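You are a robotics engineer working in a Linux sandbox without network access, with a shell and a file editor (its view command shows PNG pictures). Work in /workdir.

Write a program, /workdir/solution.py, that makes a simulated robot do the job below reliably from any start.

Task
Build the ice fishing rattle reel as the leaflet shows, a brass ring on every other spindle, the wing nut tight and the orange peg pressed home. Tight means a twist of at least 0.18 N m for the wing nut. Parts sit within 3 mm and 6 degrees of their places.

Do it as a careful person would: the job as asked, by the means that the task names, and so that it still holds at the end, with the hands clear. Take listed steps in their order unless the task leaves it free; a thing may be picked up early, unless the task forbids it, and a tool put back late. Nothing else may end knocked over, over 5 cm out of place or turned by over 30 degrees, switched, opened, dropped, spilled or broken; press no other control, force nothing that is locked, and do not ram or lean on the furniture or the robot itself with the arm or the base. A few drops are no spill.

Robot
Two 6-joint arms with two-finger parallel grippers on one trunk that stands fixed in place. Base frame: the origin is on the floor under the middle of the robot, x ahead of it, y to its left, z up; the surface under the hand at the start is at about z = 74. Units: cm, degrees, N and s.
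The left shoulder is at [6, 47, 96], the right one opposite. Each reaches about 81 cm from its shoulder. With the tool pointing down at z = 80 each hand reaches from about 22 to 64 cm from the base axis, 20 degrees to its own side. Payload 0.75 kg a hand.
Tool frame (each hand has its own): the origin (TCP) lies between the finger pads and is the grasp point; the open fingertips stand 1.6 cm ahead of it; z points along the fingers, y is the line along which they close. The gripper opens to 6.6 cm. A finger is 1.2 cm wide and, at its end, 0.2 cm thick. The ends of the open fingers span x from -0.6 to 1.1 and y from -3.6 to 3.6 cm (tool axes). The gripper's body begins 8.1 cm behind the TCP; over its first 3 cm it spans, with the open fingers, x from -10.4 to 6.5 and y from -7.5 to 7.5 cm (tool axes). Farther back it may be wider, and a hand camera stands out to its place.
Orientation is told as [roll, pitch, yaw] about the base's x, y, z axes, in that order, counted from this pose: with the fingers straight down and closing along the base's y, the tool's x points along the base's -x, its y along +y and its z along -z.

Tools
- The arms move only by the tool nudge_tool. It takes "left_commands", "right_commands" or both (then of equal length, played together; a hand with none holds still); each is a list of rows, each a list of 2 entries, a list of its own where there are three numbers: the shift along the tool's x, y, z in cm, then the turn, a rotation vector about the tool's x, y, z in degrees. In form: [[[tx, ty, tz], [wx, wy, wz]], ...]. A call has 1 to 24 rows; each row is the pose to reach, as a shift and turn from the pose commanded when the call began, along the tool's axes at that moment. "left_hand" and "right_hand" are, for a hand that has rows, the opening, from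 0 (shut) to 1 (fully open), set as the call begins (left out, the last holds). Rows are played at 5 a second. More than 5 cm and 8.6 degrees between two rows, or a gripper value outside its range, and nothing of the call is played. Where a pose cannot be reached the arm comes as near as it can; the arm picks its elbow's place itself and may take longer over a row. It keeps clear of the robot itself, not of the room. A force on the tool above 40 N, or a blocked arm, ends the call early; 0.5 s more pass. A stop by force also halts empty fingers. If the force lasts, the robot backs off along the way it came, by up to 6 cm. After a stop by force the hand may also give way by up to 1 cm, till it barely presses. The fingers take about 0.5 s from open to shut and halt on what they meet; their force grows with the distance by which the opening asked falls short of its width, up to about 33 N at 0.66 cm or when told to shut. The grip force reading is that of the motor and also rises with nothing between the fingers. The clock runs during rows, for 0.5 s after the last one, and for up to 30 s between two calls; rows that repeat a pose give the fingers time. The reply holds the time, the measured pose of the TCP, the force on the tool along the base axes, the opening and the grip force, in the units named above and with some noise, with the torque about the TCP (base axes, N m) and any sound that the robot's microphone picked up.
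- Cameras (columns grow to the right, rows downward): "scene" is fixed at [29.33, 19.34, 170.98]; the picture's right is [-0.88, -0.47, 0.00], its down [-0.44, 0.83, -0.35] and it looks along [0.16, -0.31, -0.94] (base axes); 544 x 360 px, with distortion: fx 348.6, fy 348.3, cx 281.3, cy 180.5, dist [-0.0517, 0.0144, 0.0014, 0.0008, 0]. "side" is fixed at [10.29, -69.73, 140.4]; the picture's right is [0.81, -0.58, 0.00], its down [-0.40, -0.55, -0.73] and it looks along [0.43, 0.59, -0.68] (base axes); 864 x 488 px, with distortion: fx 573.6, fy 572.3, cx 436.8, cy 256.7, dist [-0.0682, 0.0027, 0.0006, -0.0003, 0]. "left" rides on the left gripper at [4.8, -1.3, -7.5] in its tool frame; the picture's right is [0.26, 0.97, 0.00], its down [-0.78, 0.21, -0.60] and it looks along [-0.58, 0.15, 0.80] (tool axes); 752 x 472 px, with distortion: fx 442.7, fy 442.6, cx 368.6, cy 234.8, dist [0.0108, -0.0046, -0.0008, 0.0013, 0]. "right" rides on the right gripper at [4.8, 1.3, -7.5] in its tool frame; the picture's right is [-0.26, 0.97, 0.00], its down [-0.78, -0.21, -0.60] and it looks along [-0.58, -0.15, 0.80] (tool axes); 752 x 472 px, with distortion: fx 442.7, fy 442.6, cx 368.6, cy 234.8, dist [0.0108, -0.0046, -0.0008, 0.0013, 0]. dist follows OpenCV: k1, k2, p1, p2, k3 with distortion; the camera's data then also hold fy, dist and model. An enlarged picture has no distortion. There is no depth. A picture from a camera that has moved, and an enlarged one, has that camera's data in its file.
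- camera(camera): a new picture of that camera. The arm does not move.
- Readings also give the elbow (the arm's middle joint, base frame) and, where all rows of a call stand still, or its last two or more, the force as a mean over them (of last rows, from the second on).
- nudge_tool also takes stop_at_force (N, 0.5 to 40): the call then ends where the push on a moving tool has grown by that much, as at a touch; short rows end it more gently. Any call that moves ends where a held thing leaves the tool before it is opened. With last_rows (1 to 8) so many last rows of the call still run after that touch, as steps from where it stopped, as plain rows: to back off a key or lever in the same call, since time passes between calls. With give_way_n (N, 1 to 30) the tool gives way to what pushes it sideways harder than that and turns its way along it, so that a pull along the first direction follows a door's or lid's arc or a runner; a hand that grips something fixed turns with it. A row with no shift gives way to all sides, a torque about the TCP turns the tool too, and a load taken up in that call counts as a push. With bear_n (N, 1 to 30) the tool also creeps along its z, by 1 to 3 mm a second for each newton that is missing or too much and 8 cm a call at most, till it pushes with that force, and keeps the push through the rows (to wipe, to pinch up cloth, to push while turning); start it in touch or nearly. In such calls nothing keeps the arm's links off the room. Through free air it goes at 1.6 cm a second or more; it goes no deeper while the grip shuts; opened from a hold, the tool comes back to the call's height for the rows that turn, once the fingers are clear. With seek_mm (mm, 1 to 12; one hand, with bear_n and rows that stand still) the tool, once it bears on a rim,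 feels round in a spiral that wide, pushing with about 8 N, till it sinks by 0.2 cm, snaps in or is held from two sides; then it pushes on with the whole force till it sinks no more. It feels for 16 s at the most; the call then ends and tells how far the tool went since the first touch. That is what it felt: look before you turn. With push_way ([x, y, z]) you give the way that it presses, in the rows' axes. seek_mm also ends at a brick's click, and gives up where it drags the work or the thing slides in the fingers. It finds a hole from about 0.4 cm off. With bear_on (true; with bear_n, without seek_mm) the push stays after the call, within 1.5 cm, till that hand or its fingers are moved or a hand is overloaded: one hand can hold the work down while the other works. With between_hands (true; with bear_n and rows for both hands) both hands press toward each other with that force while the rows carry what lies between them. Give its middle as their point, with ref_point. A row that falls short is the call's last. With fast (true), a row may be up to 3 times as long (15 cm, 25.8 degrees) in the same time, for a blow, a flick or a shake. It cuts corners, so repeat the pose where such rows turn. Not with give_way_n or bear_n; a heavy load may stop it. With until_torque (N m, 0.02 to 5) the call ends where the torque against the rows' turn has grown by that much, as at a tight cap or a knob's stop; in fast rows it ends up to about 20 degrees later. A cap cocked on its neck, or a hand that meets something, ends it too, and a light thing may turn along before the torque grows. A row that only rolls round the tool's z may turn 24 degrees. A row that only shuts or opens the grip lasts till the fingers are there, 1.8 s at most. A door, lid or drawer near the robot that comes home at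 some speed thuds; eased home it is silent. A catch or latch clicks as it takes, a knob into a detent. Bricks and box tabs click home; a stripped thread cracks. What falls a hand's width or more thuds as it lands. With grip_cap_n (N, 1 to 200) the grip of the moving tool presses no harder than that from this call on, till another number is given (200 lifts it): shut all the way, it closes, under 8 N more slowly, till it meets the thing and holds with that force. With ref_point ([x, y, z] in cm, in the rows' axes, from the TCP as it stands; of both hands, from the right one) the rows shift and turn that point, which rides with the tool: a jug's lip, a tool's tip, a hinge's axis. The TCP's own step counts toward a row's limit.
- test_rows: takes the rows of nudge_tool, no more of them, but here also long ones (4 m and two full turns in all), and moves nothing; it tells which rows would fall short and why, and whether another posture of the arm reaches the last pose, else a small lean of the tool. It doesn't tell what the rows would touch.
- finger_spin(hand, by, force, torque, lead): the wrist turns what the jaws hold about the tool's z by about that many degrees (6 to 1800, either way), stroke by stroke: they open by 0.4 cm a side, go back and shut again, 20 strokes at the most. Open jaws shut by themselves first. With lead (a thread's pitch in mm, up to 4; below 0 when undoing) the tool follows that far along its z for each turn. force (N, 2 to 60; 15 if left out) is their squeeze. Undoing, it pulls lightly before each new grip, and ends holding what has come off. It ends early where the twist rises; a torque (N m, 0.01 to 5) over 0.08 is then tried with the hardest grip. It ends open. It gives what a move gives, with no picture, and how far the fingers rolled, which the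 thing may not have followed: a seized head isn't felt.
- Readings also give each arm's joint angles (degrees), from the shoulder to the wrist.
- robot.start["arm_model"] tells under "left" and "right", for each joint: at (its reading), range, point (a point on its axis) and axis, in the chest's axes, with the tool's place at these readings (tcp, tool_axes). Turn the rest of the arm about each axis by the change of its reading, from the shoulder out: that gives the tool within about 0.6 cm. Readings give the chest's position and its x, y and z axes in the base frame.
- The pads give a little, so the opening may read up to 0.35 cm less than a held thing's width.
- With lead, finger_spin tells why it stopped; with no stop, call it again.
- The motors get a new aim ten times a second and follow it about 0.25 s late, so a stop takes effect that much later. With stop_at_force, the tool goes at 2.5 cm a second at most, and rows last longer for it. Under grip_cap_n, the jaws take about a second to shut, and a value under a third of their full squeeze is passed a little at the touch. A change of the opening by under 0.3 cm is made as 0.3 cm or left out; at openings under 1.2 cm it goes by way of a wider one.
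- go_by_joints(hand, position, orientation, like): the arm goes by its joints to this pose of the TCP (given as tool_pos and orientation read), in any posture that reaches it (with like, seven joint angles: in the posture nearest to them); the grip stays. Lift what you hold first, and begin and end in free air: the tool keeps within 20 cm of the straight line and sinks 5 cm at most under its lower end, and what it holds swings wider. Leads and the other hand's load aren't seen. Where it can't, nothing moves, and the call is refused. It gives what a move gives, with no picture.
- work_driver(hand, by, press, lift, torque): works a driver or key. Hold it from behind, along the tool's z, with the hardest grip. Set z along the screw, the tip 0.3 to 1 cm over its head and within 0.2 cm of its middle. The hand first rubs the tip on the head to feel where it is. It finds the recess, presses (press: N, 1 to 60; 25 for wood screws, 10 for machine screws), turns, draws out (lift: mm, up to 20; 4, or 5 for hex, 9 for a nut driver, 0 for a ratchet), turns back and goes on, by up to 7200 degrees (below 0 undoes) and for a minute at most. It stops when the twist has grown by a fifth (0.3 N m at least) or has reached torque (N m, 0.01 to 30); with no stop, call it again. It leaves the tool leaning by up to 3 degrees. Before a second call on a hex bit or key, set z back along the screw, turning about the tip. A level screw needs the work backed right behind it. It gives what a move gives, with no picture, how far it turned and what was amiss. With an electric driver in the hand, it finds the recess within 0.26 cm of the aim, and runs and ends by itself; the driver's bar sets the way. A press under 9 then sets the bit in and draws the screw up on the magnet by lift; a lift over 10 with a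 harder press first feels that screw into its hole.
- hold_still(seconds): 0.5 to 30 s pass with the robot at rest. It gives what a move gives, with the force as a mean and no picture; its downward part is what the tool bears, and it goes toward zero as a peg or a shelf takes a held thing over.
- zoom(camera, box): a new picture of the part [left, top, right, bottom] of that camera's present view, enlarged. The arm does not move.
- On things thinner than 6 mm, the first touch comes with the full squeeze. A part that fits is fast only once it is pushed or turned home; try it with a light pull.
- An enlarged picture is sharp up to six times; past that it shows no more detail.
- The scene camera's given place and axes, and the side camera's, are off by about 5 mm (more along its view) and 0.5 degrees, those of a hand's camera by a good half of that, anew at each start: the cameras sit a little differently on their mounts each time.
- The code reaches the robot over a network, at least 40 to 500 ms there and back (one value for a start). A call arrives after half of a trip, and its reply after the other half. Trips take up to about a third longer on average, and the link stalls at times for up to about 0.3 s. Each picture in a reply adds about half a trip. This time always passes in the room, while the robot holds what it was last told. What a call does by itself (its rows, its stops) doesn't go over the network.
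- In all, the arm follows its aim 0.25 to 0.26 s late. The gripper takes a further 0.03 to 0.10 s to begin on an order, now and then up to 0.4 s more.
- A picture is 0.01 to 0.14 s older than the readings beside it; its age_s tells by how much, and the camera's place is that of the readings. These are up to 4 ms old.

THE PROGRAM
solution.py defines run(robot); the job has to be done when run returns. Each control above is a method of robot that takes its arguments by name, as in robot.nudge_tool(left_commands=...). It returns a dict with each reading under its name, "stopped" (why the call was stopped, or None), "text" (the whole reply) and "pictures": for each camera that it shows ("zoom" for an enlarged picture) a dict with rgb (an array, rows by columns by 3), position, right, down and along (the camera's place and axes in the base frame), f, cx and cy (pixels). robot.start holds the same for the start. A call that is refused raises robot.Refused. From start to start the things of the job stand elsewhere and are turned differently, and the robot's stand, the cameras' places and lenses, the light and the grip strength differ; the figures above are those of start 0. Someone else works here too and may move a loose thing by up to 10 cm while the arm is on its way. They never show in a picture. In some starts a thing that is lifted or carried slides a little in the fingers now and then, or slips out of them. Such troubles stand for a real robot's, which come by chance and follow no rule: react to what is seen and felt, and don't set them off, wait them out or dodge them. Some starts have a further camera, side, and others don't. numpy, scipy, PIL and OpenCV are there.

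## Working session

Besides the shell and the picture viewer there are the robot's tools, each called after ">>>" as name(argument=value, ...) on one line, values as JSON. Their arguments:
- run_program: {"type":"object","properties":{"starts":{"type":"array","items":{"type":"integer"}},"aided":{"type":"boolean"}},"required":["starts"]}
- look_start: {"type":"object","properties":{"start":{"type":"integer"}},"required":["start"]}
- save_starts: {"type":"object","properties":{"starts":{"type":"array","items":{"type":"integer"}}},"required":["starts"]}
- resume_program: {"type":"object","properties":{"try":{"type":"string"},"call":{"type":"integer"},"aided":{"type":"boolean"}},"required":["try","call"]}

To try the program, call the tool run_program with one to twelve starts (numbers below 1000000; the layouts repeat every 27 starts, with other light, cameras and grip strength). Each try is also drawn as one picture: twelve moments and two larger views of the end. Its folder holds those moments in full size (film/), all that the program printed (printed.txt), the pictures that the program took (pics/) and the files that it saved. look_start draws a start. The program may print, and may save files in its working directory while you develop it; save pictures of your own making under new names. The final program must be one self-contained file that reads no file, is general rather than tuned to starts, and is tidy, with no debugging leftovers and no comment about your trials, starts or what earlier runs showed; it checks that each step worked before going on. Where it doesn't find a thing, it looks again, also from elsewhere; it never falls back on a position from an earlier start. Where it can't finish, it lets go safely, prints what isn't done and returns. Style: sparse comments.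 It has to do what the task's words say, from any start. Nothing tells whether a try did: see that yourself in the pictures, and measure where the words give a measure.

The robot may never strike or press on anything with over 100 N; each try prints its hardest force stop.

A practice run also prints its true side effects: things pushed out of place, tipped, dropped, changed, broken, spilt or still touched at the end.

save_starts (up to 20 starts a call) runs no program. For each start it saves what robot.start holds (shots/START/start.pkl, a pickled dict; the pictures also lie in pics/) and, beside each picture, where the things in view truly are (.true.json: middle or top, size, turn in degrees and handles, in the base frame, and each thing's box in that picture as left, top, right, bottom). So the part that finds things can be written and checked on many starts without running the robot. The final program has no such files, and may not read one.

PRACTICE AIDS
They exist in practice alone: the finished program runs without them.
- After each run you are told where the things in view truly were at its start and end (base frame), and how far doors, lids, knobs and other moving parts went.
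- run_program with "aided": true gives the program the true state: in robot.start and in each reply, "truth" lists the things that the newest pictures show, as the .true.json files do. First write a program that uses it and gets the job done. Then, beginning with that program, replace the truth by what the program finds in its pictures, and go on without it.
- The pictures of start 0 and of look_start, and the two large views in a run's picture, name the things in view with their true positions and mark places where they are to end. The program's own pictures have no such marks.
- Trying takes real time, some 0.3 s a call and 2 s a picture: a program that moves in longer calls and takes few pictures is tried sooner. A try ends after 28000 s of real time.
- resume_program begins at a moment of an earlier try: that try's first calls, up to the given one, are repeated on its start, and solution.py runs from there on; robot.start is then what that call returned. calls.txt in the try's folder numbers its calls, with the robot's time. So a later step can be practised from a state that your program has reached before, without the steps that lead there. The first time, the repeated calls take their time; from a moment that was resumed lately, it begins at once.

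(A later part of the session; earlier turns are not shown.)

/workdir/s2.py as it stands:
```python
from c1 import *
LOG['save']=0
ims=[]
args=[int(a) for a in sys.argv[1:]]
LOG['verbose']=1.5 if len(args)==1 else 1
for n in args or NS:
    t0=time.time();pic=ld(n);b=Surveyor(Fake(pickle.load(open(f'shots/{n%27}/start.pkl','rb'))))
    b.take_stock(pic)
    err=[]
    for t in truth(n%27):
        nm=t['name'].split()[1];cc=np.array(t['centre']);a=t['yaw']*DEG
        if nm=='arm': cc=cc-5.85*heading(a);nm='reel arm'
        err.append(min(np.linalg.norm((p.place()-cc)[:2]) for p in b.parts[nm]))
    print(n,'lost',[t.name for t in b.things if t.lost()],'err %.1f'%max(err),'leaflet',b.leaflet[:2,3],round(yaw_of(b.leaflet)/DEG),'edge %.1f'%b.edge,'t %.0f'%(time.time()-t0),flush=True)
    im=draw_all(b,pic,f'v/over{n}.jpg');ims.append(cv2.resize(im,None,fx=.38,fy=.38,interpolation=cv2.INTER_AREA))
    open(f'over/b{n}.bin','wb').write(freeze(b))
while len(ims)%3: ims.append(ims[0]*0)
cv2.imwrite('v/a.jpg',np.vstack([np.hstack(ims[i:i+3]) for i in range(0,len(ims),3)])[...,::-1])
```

>>> run_program(starts=[284,285,286,287,288,289,290,291,292,293,294,295], aided=true)

```text
start 284: the program ran to its end; ended at 17 s after 13 calls; force stops 0; side effects: none; picture: runs/039_start284/film.png
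truly, at the start (base frame, cm): reel arm middle [50.3, 0.1, 80.5], turned 97.0 degrees; nylon spacer middle [32.6, 3.2, 74.6], turned -14.0 degrees; reel disc middle [30.6, 35.5, 75.2], turned 16.0 degrees; reel disc middle [51.9, 39.6, 75.2], turned 113.0 degrees; hub sleeve middle [27.1, 22.7, 75.6], turned 20.0 degrees; cage spindle middle [45.1, -17.9, 78.5], turned -91.0 degrees; cage spindle middle [49.5, -17.9, 78.5], turned -91.0 degrees; cage spindle middle [45.0, -21.9, 78.5], turned -91.0 degrees; cage spindle middle [49.4, -21.9, 78.5], turned -91.0 degrees; cage spindle middle [45.0, -25.9, 78.5], turned -91.0 degrees; cage spindle middle [49.4, -25.9, 78.5], turned -91.0 degrees; rattle ring middle [58.1, -16.5, 74.6], turned -55.0 degrees; rattle ring middle [29.2, -29.7, 74.6], turned -53.0 degrees; rattle ring middle [28.1, -8.4, 74.6], turned 58.0 degrees; drag washer middle [23.9, -14.5, 76.2], turned -69.0 degrees; steel collar middle [25.6, -18.7, 76.2], turned -69.0 degrees
truly, at the end (base frame, cm): reel arm middle [50.3, 0.1, 80.5], turned 97.0 degrees; nylon spacer middle [32.6, 3.2, 74.6], turned -14.0 degrees; reel disc middle [30.6, 35.5, 75.2], turned 16.0 degrees; reel disc middle [51.9, 39.6, 75.2], turned 113.0 degrees; hub sleeve middle [27.1, 22.7, 75.6], turned 20.0 degrees; cage spindle middle [45.1, -17.9, 78.5], turned -91.0 degrees; cage spindle middle [49.5, -17.9, 78.5], turned -91.0 degrees; cage spindle middle [45.0, -21.9, 78.5], turned -91.0 degrees; cage spindle middle [49.4, -21.9, 78.5], turned -91.0 degrees; cage spindle middle [45.0, -25.9, 78.5], turned -91.0 degrees; cage spindle middle [49.4, -25.9, 78.5], turned -91.0 degrees; rattle ring middle [58.1, -16.5, 74.6], turned -55.0 degrees; rattle ring middle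 [29.2, -29.7, 74.6], turned -53.0 degrees; rattle ring middle [28.1, -8.4, 74.6], turned 58.0 degrees; drag washer middle [23.9, -14.5, 76.2], turned -69.0 degrees; steel collar middle [25.6, -18.7, 76.2], turned -69.0 degrees
[]

start 285: the program ran to its end; ended at 13 s after 13 calls; force stops 0; side effects: none; picture: runs/039_start285/film.png
truly, at the start (base frame, cm): reel arm middle [47.9, -2.7, 80.5], turned -144.0 degrees; nylon spacer middle [65.6, 18.6, 74.6], turned 145.0 degrees; reel disc middle [32.9, 26.2, 75.2], turned 59.0 degrees; reel disc middle [52.5, 34.9, 75.2], turned -163.0 degrees; hub sleeve middle [55.4, 14.4, 75.6], turned 102.0 degrees; cage spindle middle [54.3, -18.2, 78.5], turned -107.0 degrees; cage spindle middle [58.5, -19.5, 78.5], turned -107.0 degrees; cage spindle middle [53.2, -22.1, 78.5], turned -107.0 degrees; cage spindle middle [57.4, -23.4, 78.5], turned -107.0 degrees; cage spindle middle [52.0, -25.9, 78.5], turned -107.0 degrees; cage spindle middle [56.2, -27.2, 78.5], turned -107.0 degrees; rattle ring middle [42.5, -28.4, 74.6], turned -132.0 degrees; rattle ring middle [31.5, -3.9, 74.6], turned 160.0 degrees; rattle ring middle [45.2, -21.6, 74.6], turned -116.0 degrees; drag washer middle [31.7, -22.1, 76.2], turned -91.0 degrees; steel collar middle [31.6, -26.6, 76.2], turned -91.0 degrees
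truly, at the end (base frame, cm): reel arm middle [47.9, -2.7, 80.5], turned -144.0 degrees; nylon spacer middle [65.6, 18.6, 74.6], turned 145.0 degrees; reel disc middle [32.9, 26.2, 75.2], turned 59.0 degrees; reel disc middle [52.5, 34.9, 75.2], turned -163.0 degrees; hub sleeve middle [55.4, 14.4, 75.6], turned 102.0 degrees; cage spindle middle [54.3, -18.2, 78.5], turned -107.0 degrees; cage spindle middle [58.5, -19.5, 78.5], turned -107.0 degrees; cage spindle middle [53.2, -22.1, 78.5], turned -107.0 degrees; cage spindle middle [57.4, -23.4, 78.5], turned -107.0 degrees; cage spindle middle [52.0, -25.9, 78.5], turned -107.0 degrees; cage spindle middle [56.2, -27.2, 78.5], turned -107.0 degrees; rattle ring middle [42.5, -28.4, 74.6], turned -132.0 degrees; rattle ring middle [31.5, -3.9, 74.6], turned 160.0 degrees; rattle ring middle [45.2, -21.6, 74.6], turned -116.0 degrees; drag washer middle [31.7, -22.1, 76.2], turned -91.0 degrees; steel collar middle [31.6, -26.6, 76.2], turned -91.0 degrees
[]

start 286: the program ran to its end; ended at 13 s after 15 calls; force stops 0; side effects: none; picture: runs/039_start286/film.png
truly, at the start (base frame, cm): reel arm middle [46.9, -5.9, 80.5], turned 93.0 degrees; nylon spacer middle [26.7, 14.8, 74.6], turned -154.0 degrees; reel disc middle [41.7, 20.9, 75.2], turned -7.0 degrees; reel disc middle [59.6, 15.2, 75.2], turned 94.0 degrees; hub sleeve middle [26.0, 3.6, 75.6], turned -144.0 degrees; cage spindle middle [41.9, -23.4, 78.5], turned -68.0 degrees; cage spindle middle [45.9, -21.7, 78.5], turned -68.0 degrees; cage spindle middle [43.3, -27.1, 78.5], turned -68.0 degrees; cage spindle middle [47.4, -25.5, 78.5], turned -68.0 degrees; cage spindle middle [44.8, -30.8, 78.5],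 turned -68.0 degrees; cage spindle middle [48.9, -29.2, 78.5], turned -68.0 degrees; rattle ring middle [63.0, 3.9, 74.6], turned 72.0 degrees; rattle ring middle [61.0, -18.3, 74.6], turned -69.0 degrees; rattle ring middle [58.1, -12.0, 74.6], turned 49.0 degrees; drag washer middle [33.3, -18.3, 76.2], turned -103.0 degrees; steel collar middle [32.3, -22.7, 76.2], turned -103.0 degrees
truly, at the end (base frame, cm): reel arm middle [46.9, -5.9, 80.5], turned 93.0 degrees; nylon spacer middle [26.7, 14.8, 74.6], turned -154.0 degrees; reel disc middle [41.7, 20.9, 75.2], turned -7.0 degrees; reel disc middle [59.6, 15.2, 75.2], turned 94.0 degrees; hub sleeve middle [26.0, 3.6, 75.6], turned -144.0 degrees; cage spindle middle [41.9, -23.4, 78.5], turned -68.0 degrees; cage spindle middle [45.9, -21.7, 78.5], turned -68.0 degrees; cage spindle middle [43.3, -27.1, 78.5], turned -68.0 degrees; cage spindle middle [47.4, -25.5, 78.5], turned -68.0 degrees; cage spindle middle [44.8, -30.8, 78.5], turned -68.0 degrees; cage spindle middle [48.9, -29.2, 78.5], turned -68.0 degrees; rattle ring middle [63.0, 3.9, 74.6], turned 72.0 degrees; rattle ring middle [61.0, -18.3, 74.6], turned -69.0 degrees; rattle ring middle [58.1, -12.0, 74.6], turned 49.0 degrees; drag washer middle [33.3, -18.3, 76.2], turned -103.0 degrees; steel collar middle [32.3, -22.7, 76.2], turned -103.0 degrees
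[]

start 287: the program ran to its end; ended at 18 s after 15 calls; force stops 0; side effects: none; picture: runs/039_start287/film.png
truly, at the start (base frame, cm): reel arm middle [51.3, -0.8, 80.5], turned -9.0 degrees; nylon spacer middle [36.1, 10.4, 74.6], turned 26.0 degrees; reel disc middle [32.6, 27.1, 75.2], turned 81.0 degrees; reel disc middle [58.2, 26.8, 75.2], turned 133.0 degrees; hub sleeve middle [59.2, 9.3, 75.6], turned -178.0 degrees; cage spindle middle [54.1, -19.2, 78.5], turned -67.0 degrees; cage spindle middle [58.1, -17.4, 78.5], turned -67.0 degrees; cage spindle middle [55.7, -22.8, 78.5], turned -67.0 degrees; cage spindle middle [59.7, -21.1, 78.5], turned -67.0 degrees; cage spindle middle [57.2, -26.5, 78.5], turned -67.0 degrees; cage spindle middle [61.3, -24.8, 78.5], turned -67.0 degrees; rattle ring middle [31.6, 0.7, 74.6], turned 149.0 degrees; rattle ring middle [35.3, -10.0, 74.6], turned -176.0 degrees; rattle ring middle [44.8, -16.4, 74.6], turned 81.0 degrees; drag washer middle [31.6, -16.5, 76.2], turned -99.0 degrees; steel collar middle [30.9, -20.9, 76.2], turned -99.0 degrees
truly, at the end (base frame, cm): reel arm middle [51.3, -0.8, 80.5], turned -9.0 degrees; nylon spacer middle [36.1, 10.4, 74.6], turned 26.0 degrees; reel disc middle [32.6, 27.1, 75.2], turned 81.0 degrees; reel disc middle [58.2, 26.8, 75.2], turned 133.0 degrees; hub sleeve middle [59.2, 9.3, 75.6], turned -178.0 degrees; cage spindle middle [54.1, -19.2, 78.5], turned -67.0 degrees; cage spindle middle [58.1, -17.4, 78.5], turned -67.0 degrees; cage spindle middle [55.7, -22.8, 78.5], turned -67.0 degrees; cage spindle middle [59.7, -21.1, 78.5], turned -67.0 degrees; cage spindle middle [57.2, -26.5, 78.5], turned -67.0 degrees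; cage spindle middle [61.3, -24.8, 78.5], turned -67.0 degrees; rattle ring middle [31.6, 0.7, 74.6], turned 149.0 degrees; rattle ring middle [35.3, -10.0, 74.6], turned -176.0 degrees; rattle ring middle [44.8, -16.4, 74.6], turned 81.0 degrees; drag washer middle [31.6, -16.5, 76.2], turned -99.0 degrees; steel collar middle [30.9, -20.9, 76.2], turned -99.0 degrees
[]

start 288: the program ran to its end; ended at 16 s after 12 calls; force stops 0; side effects: none; picture: runs/039_start288/film.png
truly, at the start (base frame, cm): reel arm middle [47.1, 8.1, 80.5], turned 96.0 degrees; nylon spacer middle [36.8, 25.3, 74.6], turned -8.0 degrees; reel disc middle [35.6, 39.6, 75.2], turned -58.0 degrees; reel disc middle [55.4, 43.5, 75.2], turned 95.0 degrees; hub sleeve middle [51.4, 28.0, 75.6], turned -126.0 degrees; cage spindle middle [55.3, -12.8, 78.5], turned -89.0 degrees; cage spindle middle [59.7, -12.8, 78.5], turned -89.0 degrees; cage spindle middle [55.3, -16.8, 78.5], turned -89.0 degrees; cage spindle middle [59.7, -16.8, 78.5], turned -89.0 degrees; cage spindle middle [55.4, -20.8, 78.5], turned -89.0 degrees; cage spindle middle [59.8, -20.8, 78.5], turned -89.0 degrees; rattle ring middle [31.6, 19.0, 74.6], turned -178.0 degrees; rattle ring middle [36.3, 15.6, 74.6], turned 169.0 degrees; rattle ring middle [49.1, -31.7, 74.6], turned -19.0 degrees; drag washer middle [29.6, -5.9, 76.2], turned -67.0 degrees; steel collar middle [31.4, -10.0, 76.2], turned -67.0 degrees
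truly, at the end (base frame, cm): reel arm middle [47.1, 8.1, 80.5], turned 96.0 degrees; nylon spacer middle [36.8, 25.3, 74.6], turned -8.0 degrees; reel disc middle [35.6, 39.6, 75.2], turned -58.0 degrees; reel disc middle [55.4, 43.5, 75.2], turned 95.0 degrees; hub sleeve middle [51.4, 28.0, 75.6], turned -126.0 degrees; cage spindle middle [55.3, -12.8, 78.5], turned -89.0 degrees; cage spindle middle [59.7, -12.8, 78.5], turned -89.0 degrees; cage spindle middle [55.3, -16.8, 78.5], turned -89.0 degrees; cage spindle middle [59.7, -16.8, 78.5], turned -89.0 degrees; cage spindle middle [55.4, -20.8, 78.5], turned -89.0 degrees; cage spindle middle [59.8, -20.8, 78.5], turned -89.0 degrees; rattle ring middle [31.6, 19.0, 74.6], turned -178.0 degrees; rattle ring middle [36.3, 15.6, 74.6], turned 169.0 degrees; rattle ring middle [49.1, -31.7, 74.6], turned -19.0 degrees; drag washer middle [29.6, -5.9, 76.2], turned -67.0 degrees; steel collar middle [31.4, -10.0, 76.2], turned -67.0 degrees
[]

start 289: the program ran to its end; ended at 14 s after 15 calls; force stops 0; side effects: none; picture: runs/039_start289/film.png
truly, at the start (base frame, cm): reel arm middle [45.5, -1.2, 80.5], turned -176.0 degrees; nylon spacer middle [31.7, 15.0, 74.6], turned 122.0 degrees; reel disc middle [34.7, 27.8, 75.2], turned -89.0 degrees; reel disc middle [52.3, 16.7, 75.2], turned -145.0 degrees; hub sleeve middle [22.5, 4.7, 75.6], turned 76.0 degrees; cage spindle middle [45.0, -25.5, 78.5], turned -112.0 degrees; cage spindle middle [49.1, -27.1, 78.5], turned -112.0 degrees; cage spindle middle [43.6, -29.2, 78.5], turned -112.0 degrees; cage spindle middle [47.6, -30.8, 78.5], turned -112.0 degrees; cage spindle middle [42.1, -32.9, 78.5], turned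 -112.0 degrees; cage spindle middle [46.2, -34.5, 78.5], turned -112.0 degrees; rattle ring middle [23.2, -6.1, 74.6], turned 149.0 degrees; rattle ring middle [45.3, -17.3, 74.6], turned -91.0 degrees; rattle ring middle [61.4, -23.0, 74.6], turned 30.0 degrees; drag washer middle [26.7, -11.4, 76.2], turned -96.0 degrees; steel collar middle [26.2, -15.9, 76.2], turned -96.0 degrees
truly, at the end (base frame, cm): reel arm middle [45.5, -1.2, 80.5], turned -176.0 degrees; nylon spacer middle [31.7, 15.0, 74.6], turned 122.0 degrees; reel disc middle [34.7, 27.8, 75.2], turned -89.0 degrees; reel disc middle [52.3, 16.7, 75.2], turned -145.0 degrees; hub sleeve middle [22.5, 4.7, 75.6], turned 76.0 degrees; cage spindle middle [45.0, -25.5, 78.5], turned -112.0 degrees; cage spindle middle [49.1, -27.1, 78.5], turned -112.0 degrees; cage spindle middle [43.6, -29.2, 78.5], turned -112.0 degrees; cage spindle middle [47.6, -30.8, 78.5], turned -112.0 degrees; cage spindle middle [42.1, -32.9, 78.5], turned -112.0 degrees; cage spindle middle [46.2, -34.5, 78.5], turned -112.0 degrees; rattle ring middle [23.2, -6.1, 74.6], turned 149.0 degrees; rattle ring middle [45.3, -17.3, 74.6], turned -91.0 degrees; rattle ring middle [61.4, -23.0, 74.6], turned 30.0 degrees; drag washer middle [26.7, -11.4, 76.2], turned -96.0 degrees; steel collar middle [26.2, -15.9, 76.2], turned -96.0 degrees
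[]

start 290: the program ran to its end; ended at 11 s after 15 calls; force stops 0; side effects: none; picture: runs/039_start290/film.png
truly, at the start (base frame, cm): reel arm middle [43.0, 9.1, 80.5], turned -90.0 degrees; nylon spacer middle [30.4, 5.2, 74.6], turned -35.0 degrees; reel disc middle [35.8, 32.1, 75.2], turned -139.0 degrees; reel disc middle [57.4, 33.5, 75.2], turned -11.0 degrees; hub sleeve middle [25.3, 7.6, 75.6], turned -44.0 degrees; cage spindle middle [46.2, -11.6, 78.5], turned -84.0 degrees; cage spindle middle [50.5, -11.2, 78.5], turned -84.0 degrees; cage spindle middle [46.5, -15.6, 78.5], turned -84.0 degrees; cage spindle middle [50.9, -15.2, 78.5], turned -84.0 degrees; cage spindle middle [46.9, -19.6, 78.5], turned -84.0 degrees; cage spindle middle [51.3, -19.1, 78.5], turned -84.0 degrees; rattle ring middle [25.5, 2.4, 74.6], turned -94.0 degrees; rattle ring middle [58.9, -22.1, 74.6], turned 155.0 degrees; rattle ring middle [48.5, -29.9, 74.6], turned 172.0 degrees; drag washer middle [35.8, -9.3, 76.2], turned -99.0 degrees; steel collar middle [35.0, -13.7, 76.2], turned -99.0 degrees
truly, at the end (base frame, cm): reel arm middle [43.0, 9.1, 80.5], turned -90.0 degrees; nylon spacer middle [30.4, 5.2, 74.6], turned -35.0 degrees; reel disc middle [35.8, 32.1, 75.2], turned -139.0 degrees; reel disc middle [57.4, 33.5, 75.2], turned -11.0 degrees; hub sleeve middle [25.3, 7.6, 75.6], turned -44.0 degrees; cage spindle middle [46.2, -11.6, 78.5], turned -84.0 degrees; cage spindle middle [50.5, -11.2, 78.5], turned -84.0 degrees; cage spindle middle [46.5, -15.6, 78.5], turned -84.0 degrees; cage spindle middle [50.9, -15.2, 78.5], turned -84.0 degrees; cage spindle middle [46.9, -19.6, 78.5], turned -84.0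 degrees; cage spindle middle [51.3, -19.1, 78.5], turned -84.0 degrees; rattle ring middle [25.5, 2.4, 74.6], turned -94.0 degrees; rattle ring middle [58.9, -22.1, 74.6], turned 155.0 degrees; rattle ring middle [48.5, -29.9, 74.6], turned 172.0 degrees; drag washer middle [35.8, -9.3, 76.2], turned -99.0 degrees; steel collar middle [35.0, -13.7, 76.2], turned -99.0 degrees
  [-] seen ring share 0.44 odd 0.1 [ 0.01 -0.2  -0.03] [-0.01 -0.    0.01]
[]

start 291: the program ran to its end; ended at 11 s after 14 calls; force stops 0; side effects: none; picture: runs/039_start291/film.png
truly, at the start (base frame, cm): reel arm middle [41.2, 2.9, 80.5], turned -174.0 degrees; nylon spacer middle [28.7, -13.1, 74.6], turned -30.0 degrees; reel disc middle [38.9, 17.8, 75.2], turned -89.0 degrees; reel disc middle [53.7, 23.1, 75.2], turned 99.0 degrees; hub sleeve middle [25.0, 3.2, 75.6], turned -147.0 degrees; cage spindle middle [42.1, -19.7, 78.5], turned -99.0 degrees; cage spindle middle [46.4, -20.4, 78.5], turned -99.0 degrees; cage spindle middle [41.5, -23.6, 78.5], turned -99.0 degrees; cage spindle middle [45.8, -24.3, 78.5], turned -99.0 degrees; cage spindle middle [40.8, -27.6, 78.5], turned -99.0 degrees; cage spindle middle [45.2, -28.3, 78.5], turned -99.0 degrees; rattle ring middle [28.2, -17.9, 74.6], turned -6.0 degrees; rattle ring middle [44.3, -12.8, 74.6], turned -154.0 degrees; rattle ring middle [25.6, -45.4, 74.6], turned -120.0 degrees; drag washer middle [23.1, -22.6, 76.2], turned -91.0 degrees; steel collar middle [23.0, -27.1, 76.2], turned -91.0 degrees
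truly, at the end (base frame, cm): reel arm middle [41.2, 2.9, 80.5], turned -174.0 degrees; nylon spacer middle [28.7, -13.1, 74.6], turned -30.0 degrees; reel disc middle [38.9, 17.8, 75.2], turned -89.0 degrees; reel disc middle [53.7, 23.1, 75.2], turned 99.0 degrees; hub sleeve middle [25.0, 3.2, 75.6], turned -147.0 degrees; cage spindle middle [42.1, -19.7, 78.5], turned -99.0 degrees; cage spindle middle [46.4, -20.4, 78.5], turned -99.0 degrees; cage spindle middle [41.5, -23.6, 78.5], turned -99.0 degrees; cage spindle middle [45.8, -24.3, 78.5], turned -99.0 degrees; cage spindle middle [40.8, -27.6, 78.5], turned -99.0 degrees; cage spindle middle [45.2, -28.3, 78.5], turned -99.0 degrees; rattle ring middle [28.2, -17.9, 74.6], turned -6.0 degrees; rattle ring middle [44.3, -12.8, 74.6], turned -154.0 degrees; rattle ring middle [25.6, -45.4, 74.6], turned -120.0 degrees; drag washer middle [23.1, -22.6, 76.2], turned -91.0 degrees; steel collar middle [23.0, -27.1, 76.2], turned -91.0 degrees
[]

start 292: the program ran to its end; ended at 18 s after 15 calls; force stops 0; side effects: none; picture: runs/039_start292/film.png
truly, at the start (base frame, cm): reel arm middle [55.8, -7.5, 80.5], turned 121.0 degrees; nylon spacer middle [49.0, 16.0, 74.6], turned 59.0 degrees; reel disc middle [37.3, 28.4, 75.2], turned 9.0 degrees; reel disc middle [65.1, 22.4, 75.2], turned -66.0 degrees; hub sleeve middle [33.9, 15.7, 75.6], turned 16.0 degrees; cage spindle middle [50.6, -25.0, 78.5], turned -119.0 degrees; cage spindle middle [54.4, -27.1, 78.5], turned -119.0 degrees; cage spindle middle [48.7, -28.5, 78.5], turned -119.0 degrees; cage spindle middle [52.5, -30.6, 78.5], turned -119.0 degrees; cage spindle middle [46.7, -32.0, 78.5], turned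 -119.0 degrees; cage spindle middle [50.6, -34.1, 78.5], turned -119.0 degrees; rattle ring middle [34.0, -13.2, 74.6], turned -45.0 degrees; rattle ring middle [36.2, -40.0, 74.6], turned 156.0 degrees; rattle ring middle [55.5, -41.6, 74.6], turned 75.0 degrees; drag washer middle [34.0, -24.6, 76.2], turned -66.0 degrees; steel collar middle [35.9, -28.7, 76.2], turned -66.0 degrees
truly, at the end (base frame, cm): reel arm middle [55.8, -7.5, 80.5], turned 121.0 degrees; nylon spacer middle [49.0, 16.0, 74.6], turned 59.0 degrees; reel disc middle [37.3, 28.4, 75.2], turned 9.0 degrees; reel disc middle [65.1, 22.4, 75.2], turned -66.0 degrees; hub sleeve middle [33.9, 15.7, 75.6], turned 16.0 degrees; cage spindle middle [50.6, -25.0, 78.5], turned -119.0 degrees; cage spindle middle [54.4, -27.1, 78.5], turned -119.0 degrees; cage spindle middle [48.7, -28.5, 78.5], turned -119.0 degrees; cage spindle middle [52.5, -30.6, 78.5], turned -119.0 degrees; cage spindle middle [46.7, -32.0, 78.5], turned -119.0 degrees; cage spindle middle [50.6, -34.1, 78.5], turned -119.0 degrees; rattle ring middle [34.0, -13.2, 74.6], turned -45.0 degrees; rattle ring middle [36.2, -40.0, 74.6], turned 156.0 degrees; rattle ring middle [55.5, -41.6, 74.6], turned 75.0 degrees; drag washer middle [34.0, -24.6, 76.2], turned -66.0 degrees; steel collar middle [35.9, -28.7, 76.2], turned -66.0 degrees
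[]

start 293: the program ran to its end; ended at 14 s after 13 calls; force stops 0; side effects: none; picture: runs/039_start293/film.png
truly, at the start (base frame, cm): reel arm middle [46.5, -1.4, 80.5], turned 178.0 degrees; nylon spacer middle [38.2, 8.2, 74.6], turned 40.0 degrees; reel disc middle [38.2, 22.7, 75.2], turned 43.0 degrees; reel disc middle [52.7, 40.1, 75.2], turned -174.0 degrees; hub sleeve middle [39.1, 40.9, 75.6], turned -152.0 degrees; cage spindle middle [45.7, -12.0, 78.5], turned -93.0 degrees; cage spindle middle [50.1, -12.2, 78.5], turned -93.0 degrees; cage spindle middle [45.5, -16.0, 78.5], turned -93.0 degrees; cage spindle middle [49.9, -16.2, 78.5], turned -93.0 degrees; cage spindle middle [45.3, -20.0, 78.5], turned -93.0 degrees; cage spindle middle [49.7, -20.2, 78.5], turned -93.0 degrees; rattle ring middle [37.3, -18.8, 74.6], turned 83.0 degrees; rattle ring middle [55.4, -14.2, 74.6], turned -18.0 degrees; rattle ring middle [46.4, -28.1, 74.6], turned 54.0 degrees; drag washer middle [30.7, -2.7, 76.2], turned -104.0 degrees; steel collar middle [29.7, -7.1, 76.2], turned -104.0 degrees
truly, at the end (base frame, cm): reel arm middle [46.5, -1.4, 80.5], turned 178.0 degrees; nylon spacer middle [38.2, 8.2, 74.6], turned 40.0 degrees; reel disc middle [38.2, 22.7, 75.2], turned 43.0 degrees; reel disc middle [52.7, 40.1, 75.2], turned -174.0 degrees; hub sleeve middle [39.1, 40.9, 75.6], turned -152.0 degrees; cage spindle middle [45.7, -12.0, 78.5], turned -93.0 degrees; cage spindle middle [50.1, -12.2, 78.5], turned -93.0 degrees; cage spindle middle [45.5, -16.0, 78.5], turned -93.0 degrees; cage spindle middle [49.9, -16.2, 78.5], turned -93.0 degrees; cage spindle middle [45.3, -20.0, 78.5], turned -93.0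 degrees; cage spindle middle [49.7, -20.2, 78.5], turned -93.0 degrees; rattle ring middle [37.3, -18.8, 74.6], turned 83.0 degrees; rattle ring middle [55.4, -14.2, 74.6], turned -18.0 degrees; rattle ring middle [46.4, -28.1, 74.6], turned 54.0 degrees; drag washer middle [30.7, -2.7, 76.2], turned -104.0 degrees; steel collar middle [29.7, -7.1, 76.2], turned -104.0 degrees
[]

start 294: the program ran to its end; ended at 16 s after 13 calls; force stops 0; side effects: none; picture: runs/039_start294/film.png
truly, at the start (base frame, cm): reel arm middle [47.4, 7.2, 80.5], turned 180.0 degrees; nylon spacer middle [28.6, 28.6, 74.6], turned 98.0 degrees; reel disc middle [49.7, 44.8, 75.2], turned -80.0 degrees; reel disc middle [53.7, 28.1, 75.2], turned -173.0 degrees; hub sleeve middle [41.2, 17.1, 75.6], turned -129.0 degrees; cage spindle middle [53.5, -7.6, 78.5], turned -123.0 degrees; cage spindle middle [57.2, -10.0, 78.5], turned -123.0 degrees; cage spindle middle [51.3, -10.9, 78.5], turned -123.0 degrees; cage spindle middle [55.0, -13.3, 78.5], turned -123.0 degrees; cage spindle middle [49.1, -14.3, 78.5], turned -123.0 degrees; cage spindle middle [52.8, -16.7, 78.5], turned -123.0 degrees; rattle ring middle [43.4, -14.7, 74.6], turned -1.0 degrees; rattle ring middle [47.6, -23.4, 74.6], turned 12.0 degrees; rattle ring middle [24.8, 3.9, 74.6], turned -69.0 degrees; drag washer middle [37.7, -2.8, 76.2], turned -102.0 degrees; steel collar middle [36.8, -7.3, 76.2], turned -102.0 degrees
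truly, at the end (base frame, cm): reel arm middle [47.4, 7.2, 80.5], turned 180.0 degrees; nylon spacer middle [28.6, 28.6, 74.6], turned 98.0 degrees; reel disc middle [49.7, 44.8, 75.2], turned -80.0 degrees; reel disc middle [53.7, 28.1, 75.2], turned -173.0 degrees; hub sleeve middle [41.2, 17.1, 75.6], turned -129.0 degrees; cage spindle middle [53.5, -7.6, 78.5], turned -123.0 degrees; cage spindle middle [57.2, -10.0, 78.5], turned -123.0 degrees; cage spindle middle [51.3, -10.9, 78.5], turned -123.0 degrees; cage spindle middle [55.0, -13.3, 78.5], turned -123.0 degrees; cage spindle middle [49.1, -14.3, 78.5], turned -123.0 degrees; cage spindle middle [52.8, -16.7, 78.5], turned -123.0 degrees; rattle ring middle [43.4, -14.7, 74.6], turned -1.0 degrees; rattle ring middle [47.6, -23.4, 74.6], turned 12.0 degrees; rattle ring middle [24.8, 3.9, 74.6], turned -69.0 degrees; drag washer middle [37.7, -2.8, 76.2], turned -102.0 degrees; steel collar middle [36.8, -7.3, 76.2], turned -102.0 degrees
[]

start 295: the program ran to its end; ended at 17 s after 15 calls; force stops 0; side effects: none; picture: runs/039_start295/film.png
truly, at the start (base frame, cm): reel arm middle [40.1, -1.3, 80.5], turned 89.0 degrees; nylon spacer middle [32.6, 12.9, 74.6], turned 7.0 degrees; reel disc middle [34.5, 26.2, 75.2], turned -108.0 degrees; reel disc middle [59.0, 29.6, 75.2], turned -174.0 degrees; hub sleeve middle [25.3, -5.3, 75.6], turned 24.0 degrees; cage spindle middle [42.0, -24.5, 78.5], turned -94.0 degrees; cage spindle middle [46.4, -24.8, 78.5], turned -94.0 degrees; cage spindle middle [41.7, -28.5, 78.5], turned -94.0 degrees; cage spindle middle [46.1, -28.8, 78.5], turned -94.0 degrees; cage spindle middle [41.4, -32.4, 78.5], turned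 -94.0 degrees; cage spindle middle [45.7, -32.8, 78.5], turned -94.0 degrees; rattle ring middle [51.4, -6.3, 74.6], turned 43.0 degrees; rattle ring middle [52.4, -24.1, 74.6], turned -144.0 degrees; rattle ring middle [38.5, -38.2, 74.6], turned 111.0 degrees; drag washer middle [35.2, -17.3, 76.2], turned -90.0 degrees; steel collar middle [35.2, -21.8, 76.2], turned -90.0 degrees
truly, at the end (base frame, cm): reel arm middle [40.1, -1.3, 80.5], turned 89.0 degrees; nylon spacer middle [32.6, 12.9, 74.6], turned 7.0 degrees; reel disc middle [34.5, 26.2, 75.2], turned -108.0 degrees; reel disc middle [59.0, 29.6, 75.2], turned -174.0 degrees; hub sleeve middle [25.3, -5.3, 75.6], turned 24.0 degrees; cage spindle middle [42.0, -24.5, 78.5], turned -94.0 degrees; cage spindle middle [46.4, -24.8, 78.5], turned -94.0 degrees; cage spindle middle [41.7, -28.5, 78.5], turned -94.0 degrees; cage spindle middle [46.1, -28.8, 78.5], turned -94.0 degrees; cage spindle middle [41.4, -32.4, 78.5], turned -94.0 degrees; cage spindle middle [45.7, -32.8, 78.5], turned -94.0 degrees; rattle ring middle [51.4, -6.3, 74.6], turned 43.0 degrees; rattle ring middle [52.4, -24.1, 74.6], turned -144.0 degrees; rattle ring middle [38.5, -38.2, 74.6], turned 111.0 degrees; drag washer middle [35.2, -17.3, 76.2], turned -90.0 degrees; steel collar middle [35.2, -21.8, 76.2], turned -90.0 degrees
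[]
```

```bash
cd /workdir && for n in $(seq 284 295); do cp runs/039_start$n/survey.pkl over/$n.pkl; done; python s2.py $(seq 284 295)
```

```text
284 lost [] err 0.6 leaflet [64.05  5.  ] -3 edge 20.4 t 12
285 lost [] err 1.0 leaflet [69.59 -1.32] -1 edge 21.5 t 12
286 lost [] err 0.7 leaflet [69.64  0.64] 1 edge 21.8 t 13
287 lost [] err 0.3 leaflet [69.77  5.18] 3 edge 21.2 t 13
288 lost [] err 0.9 leaflet [69.82 16.59] 1 edge 21.1 t 13
289 lost [] err 1.4 leaflet [67.36  0.14] 1 edge 20.6 t 13
  [-] seen ring share 0.44 odd 0.1 [ 0.01 -0.2  -0.03] [-0.01 -0.    0.01]
290 lost [] err 39.9 leaflet [70.23  6.45] -1 edge 22.3 t 11
291 lost [] err 1.2 leaflet [65.41 -1.95] 4 edge 21.7 t 11
292 lost [] err 0.9 leaflet [ 73.59 -15.  ] -1 edge 26.2 t 12
293 lost [] err 1.2 leaflet [66.23  9.91] 2 edge 21.9 t 11
294 lost [] err 0.5 leaflet [68.91 11.82] 12 edge 21.6 t 11
295 lost [] err 1.1 leaflet [66.23 -9.18] 7 edge 21.2 t 12
```

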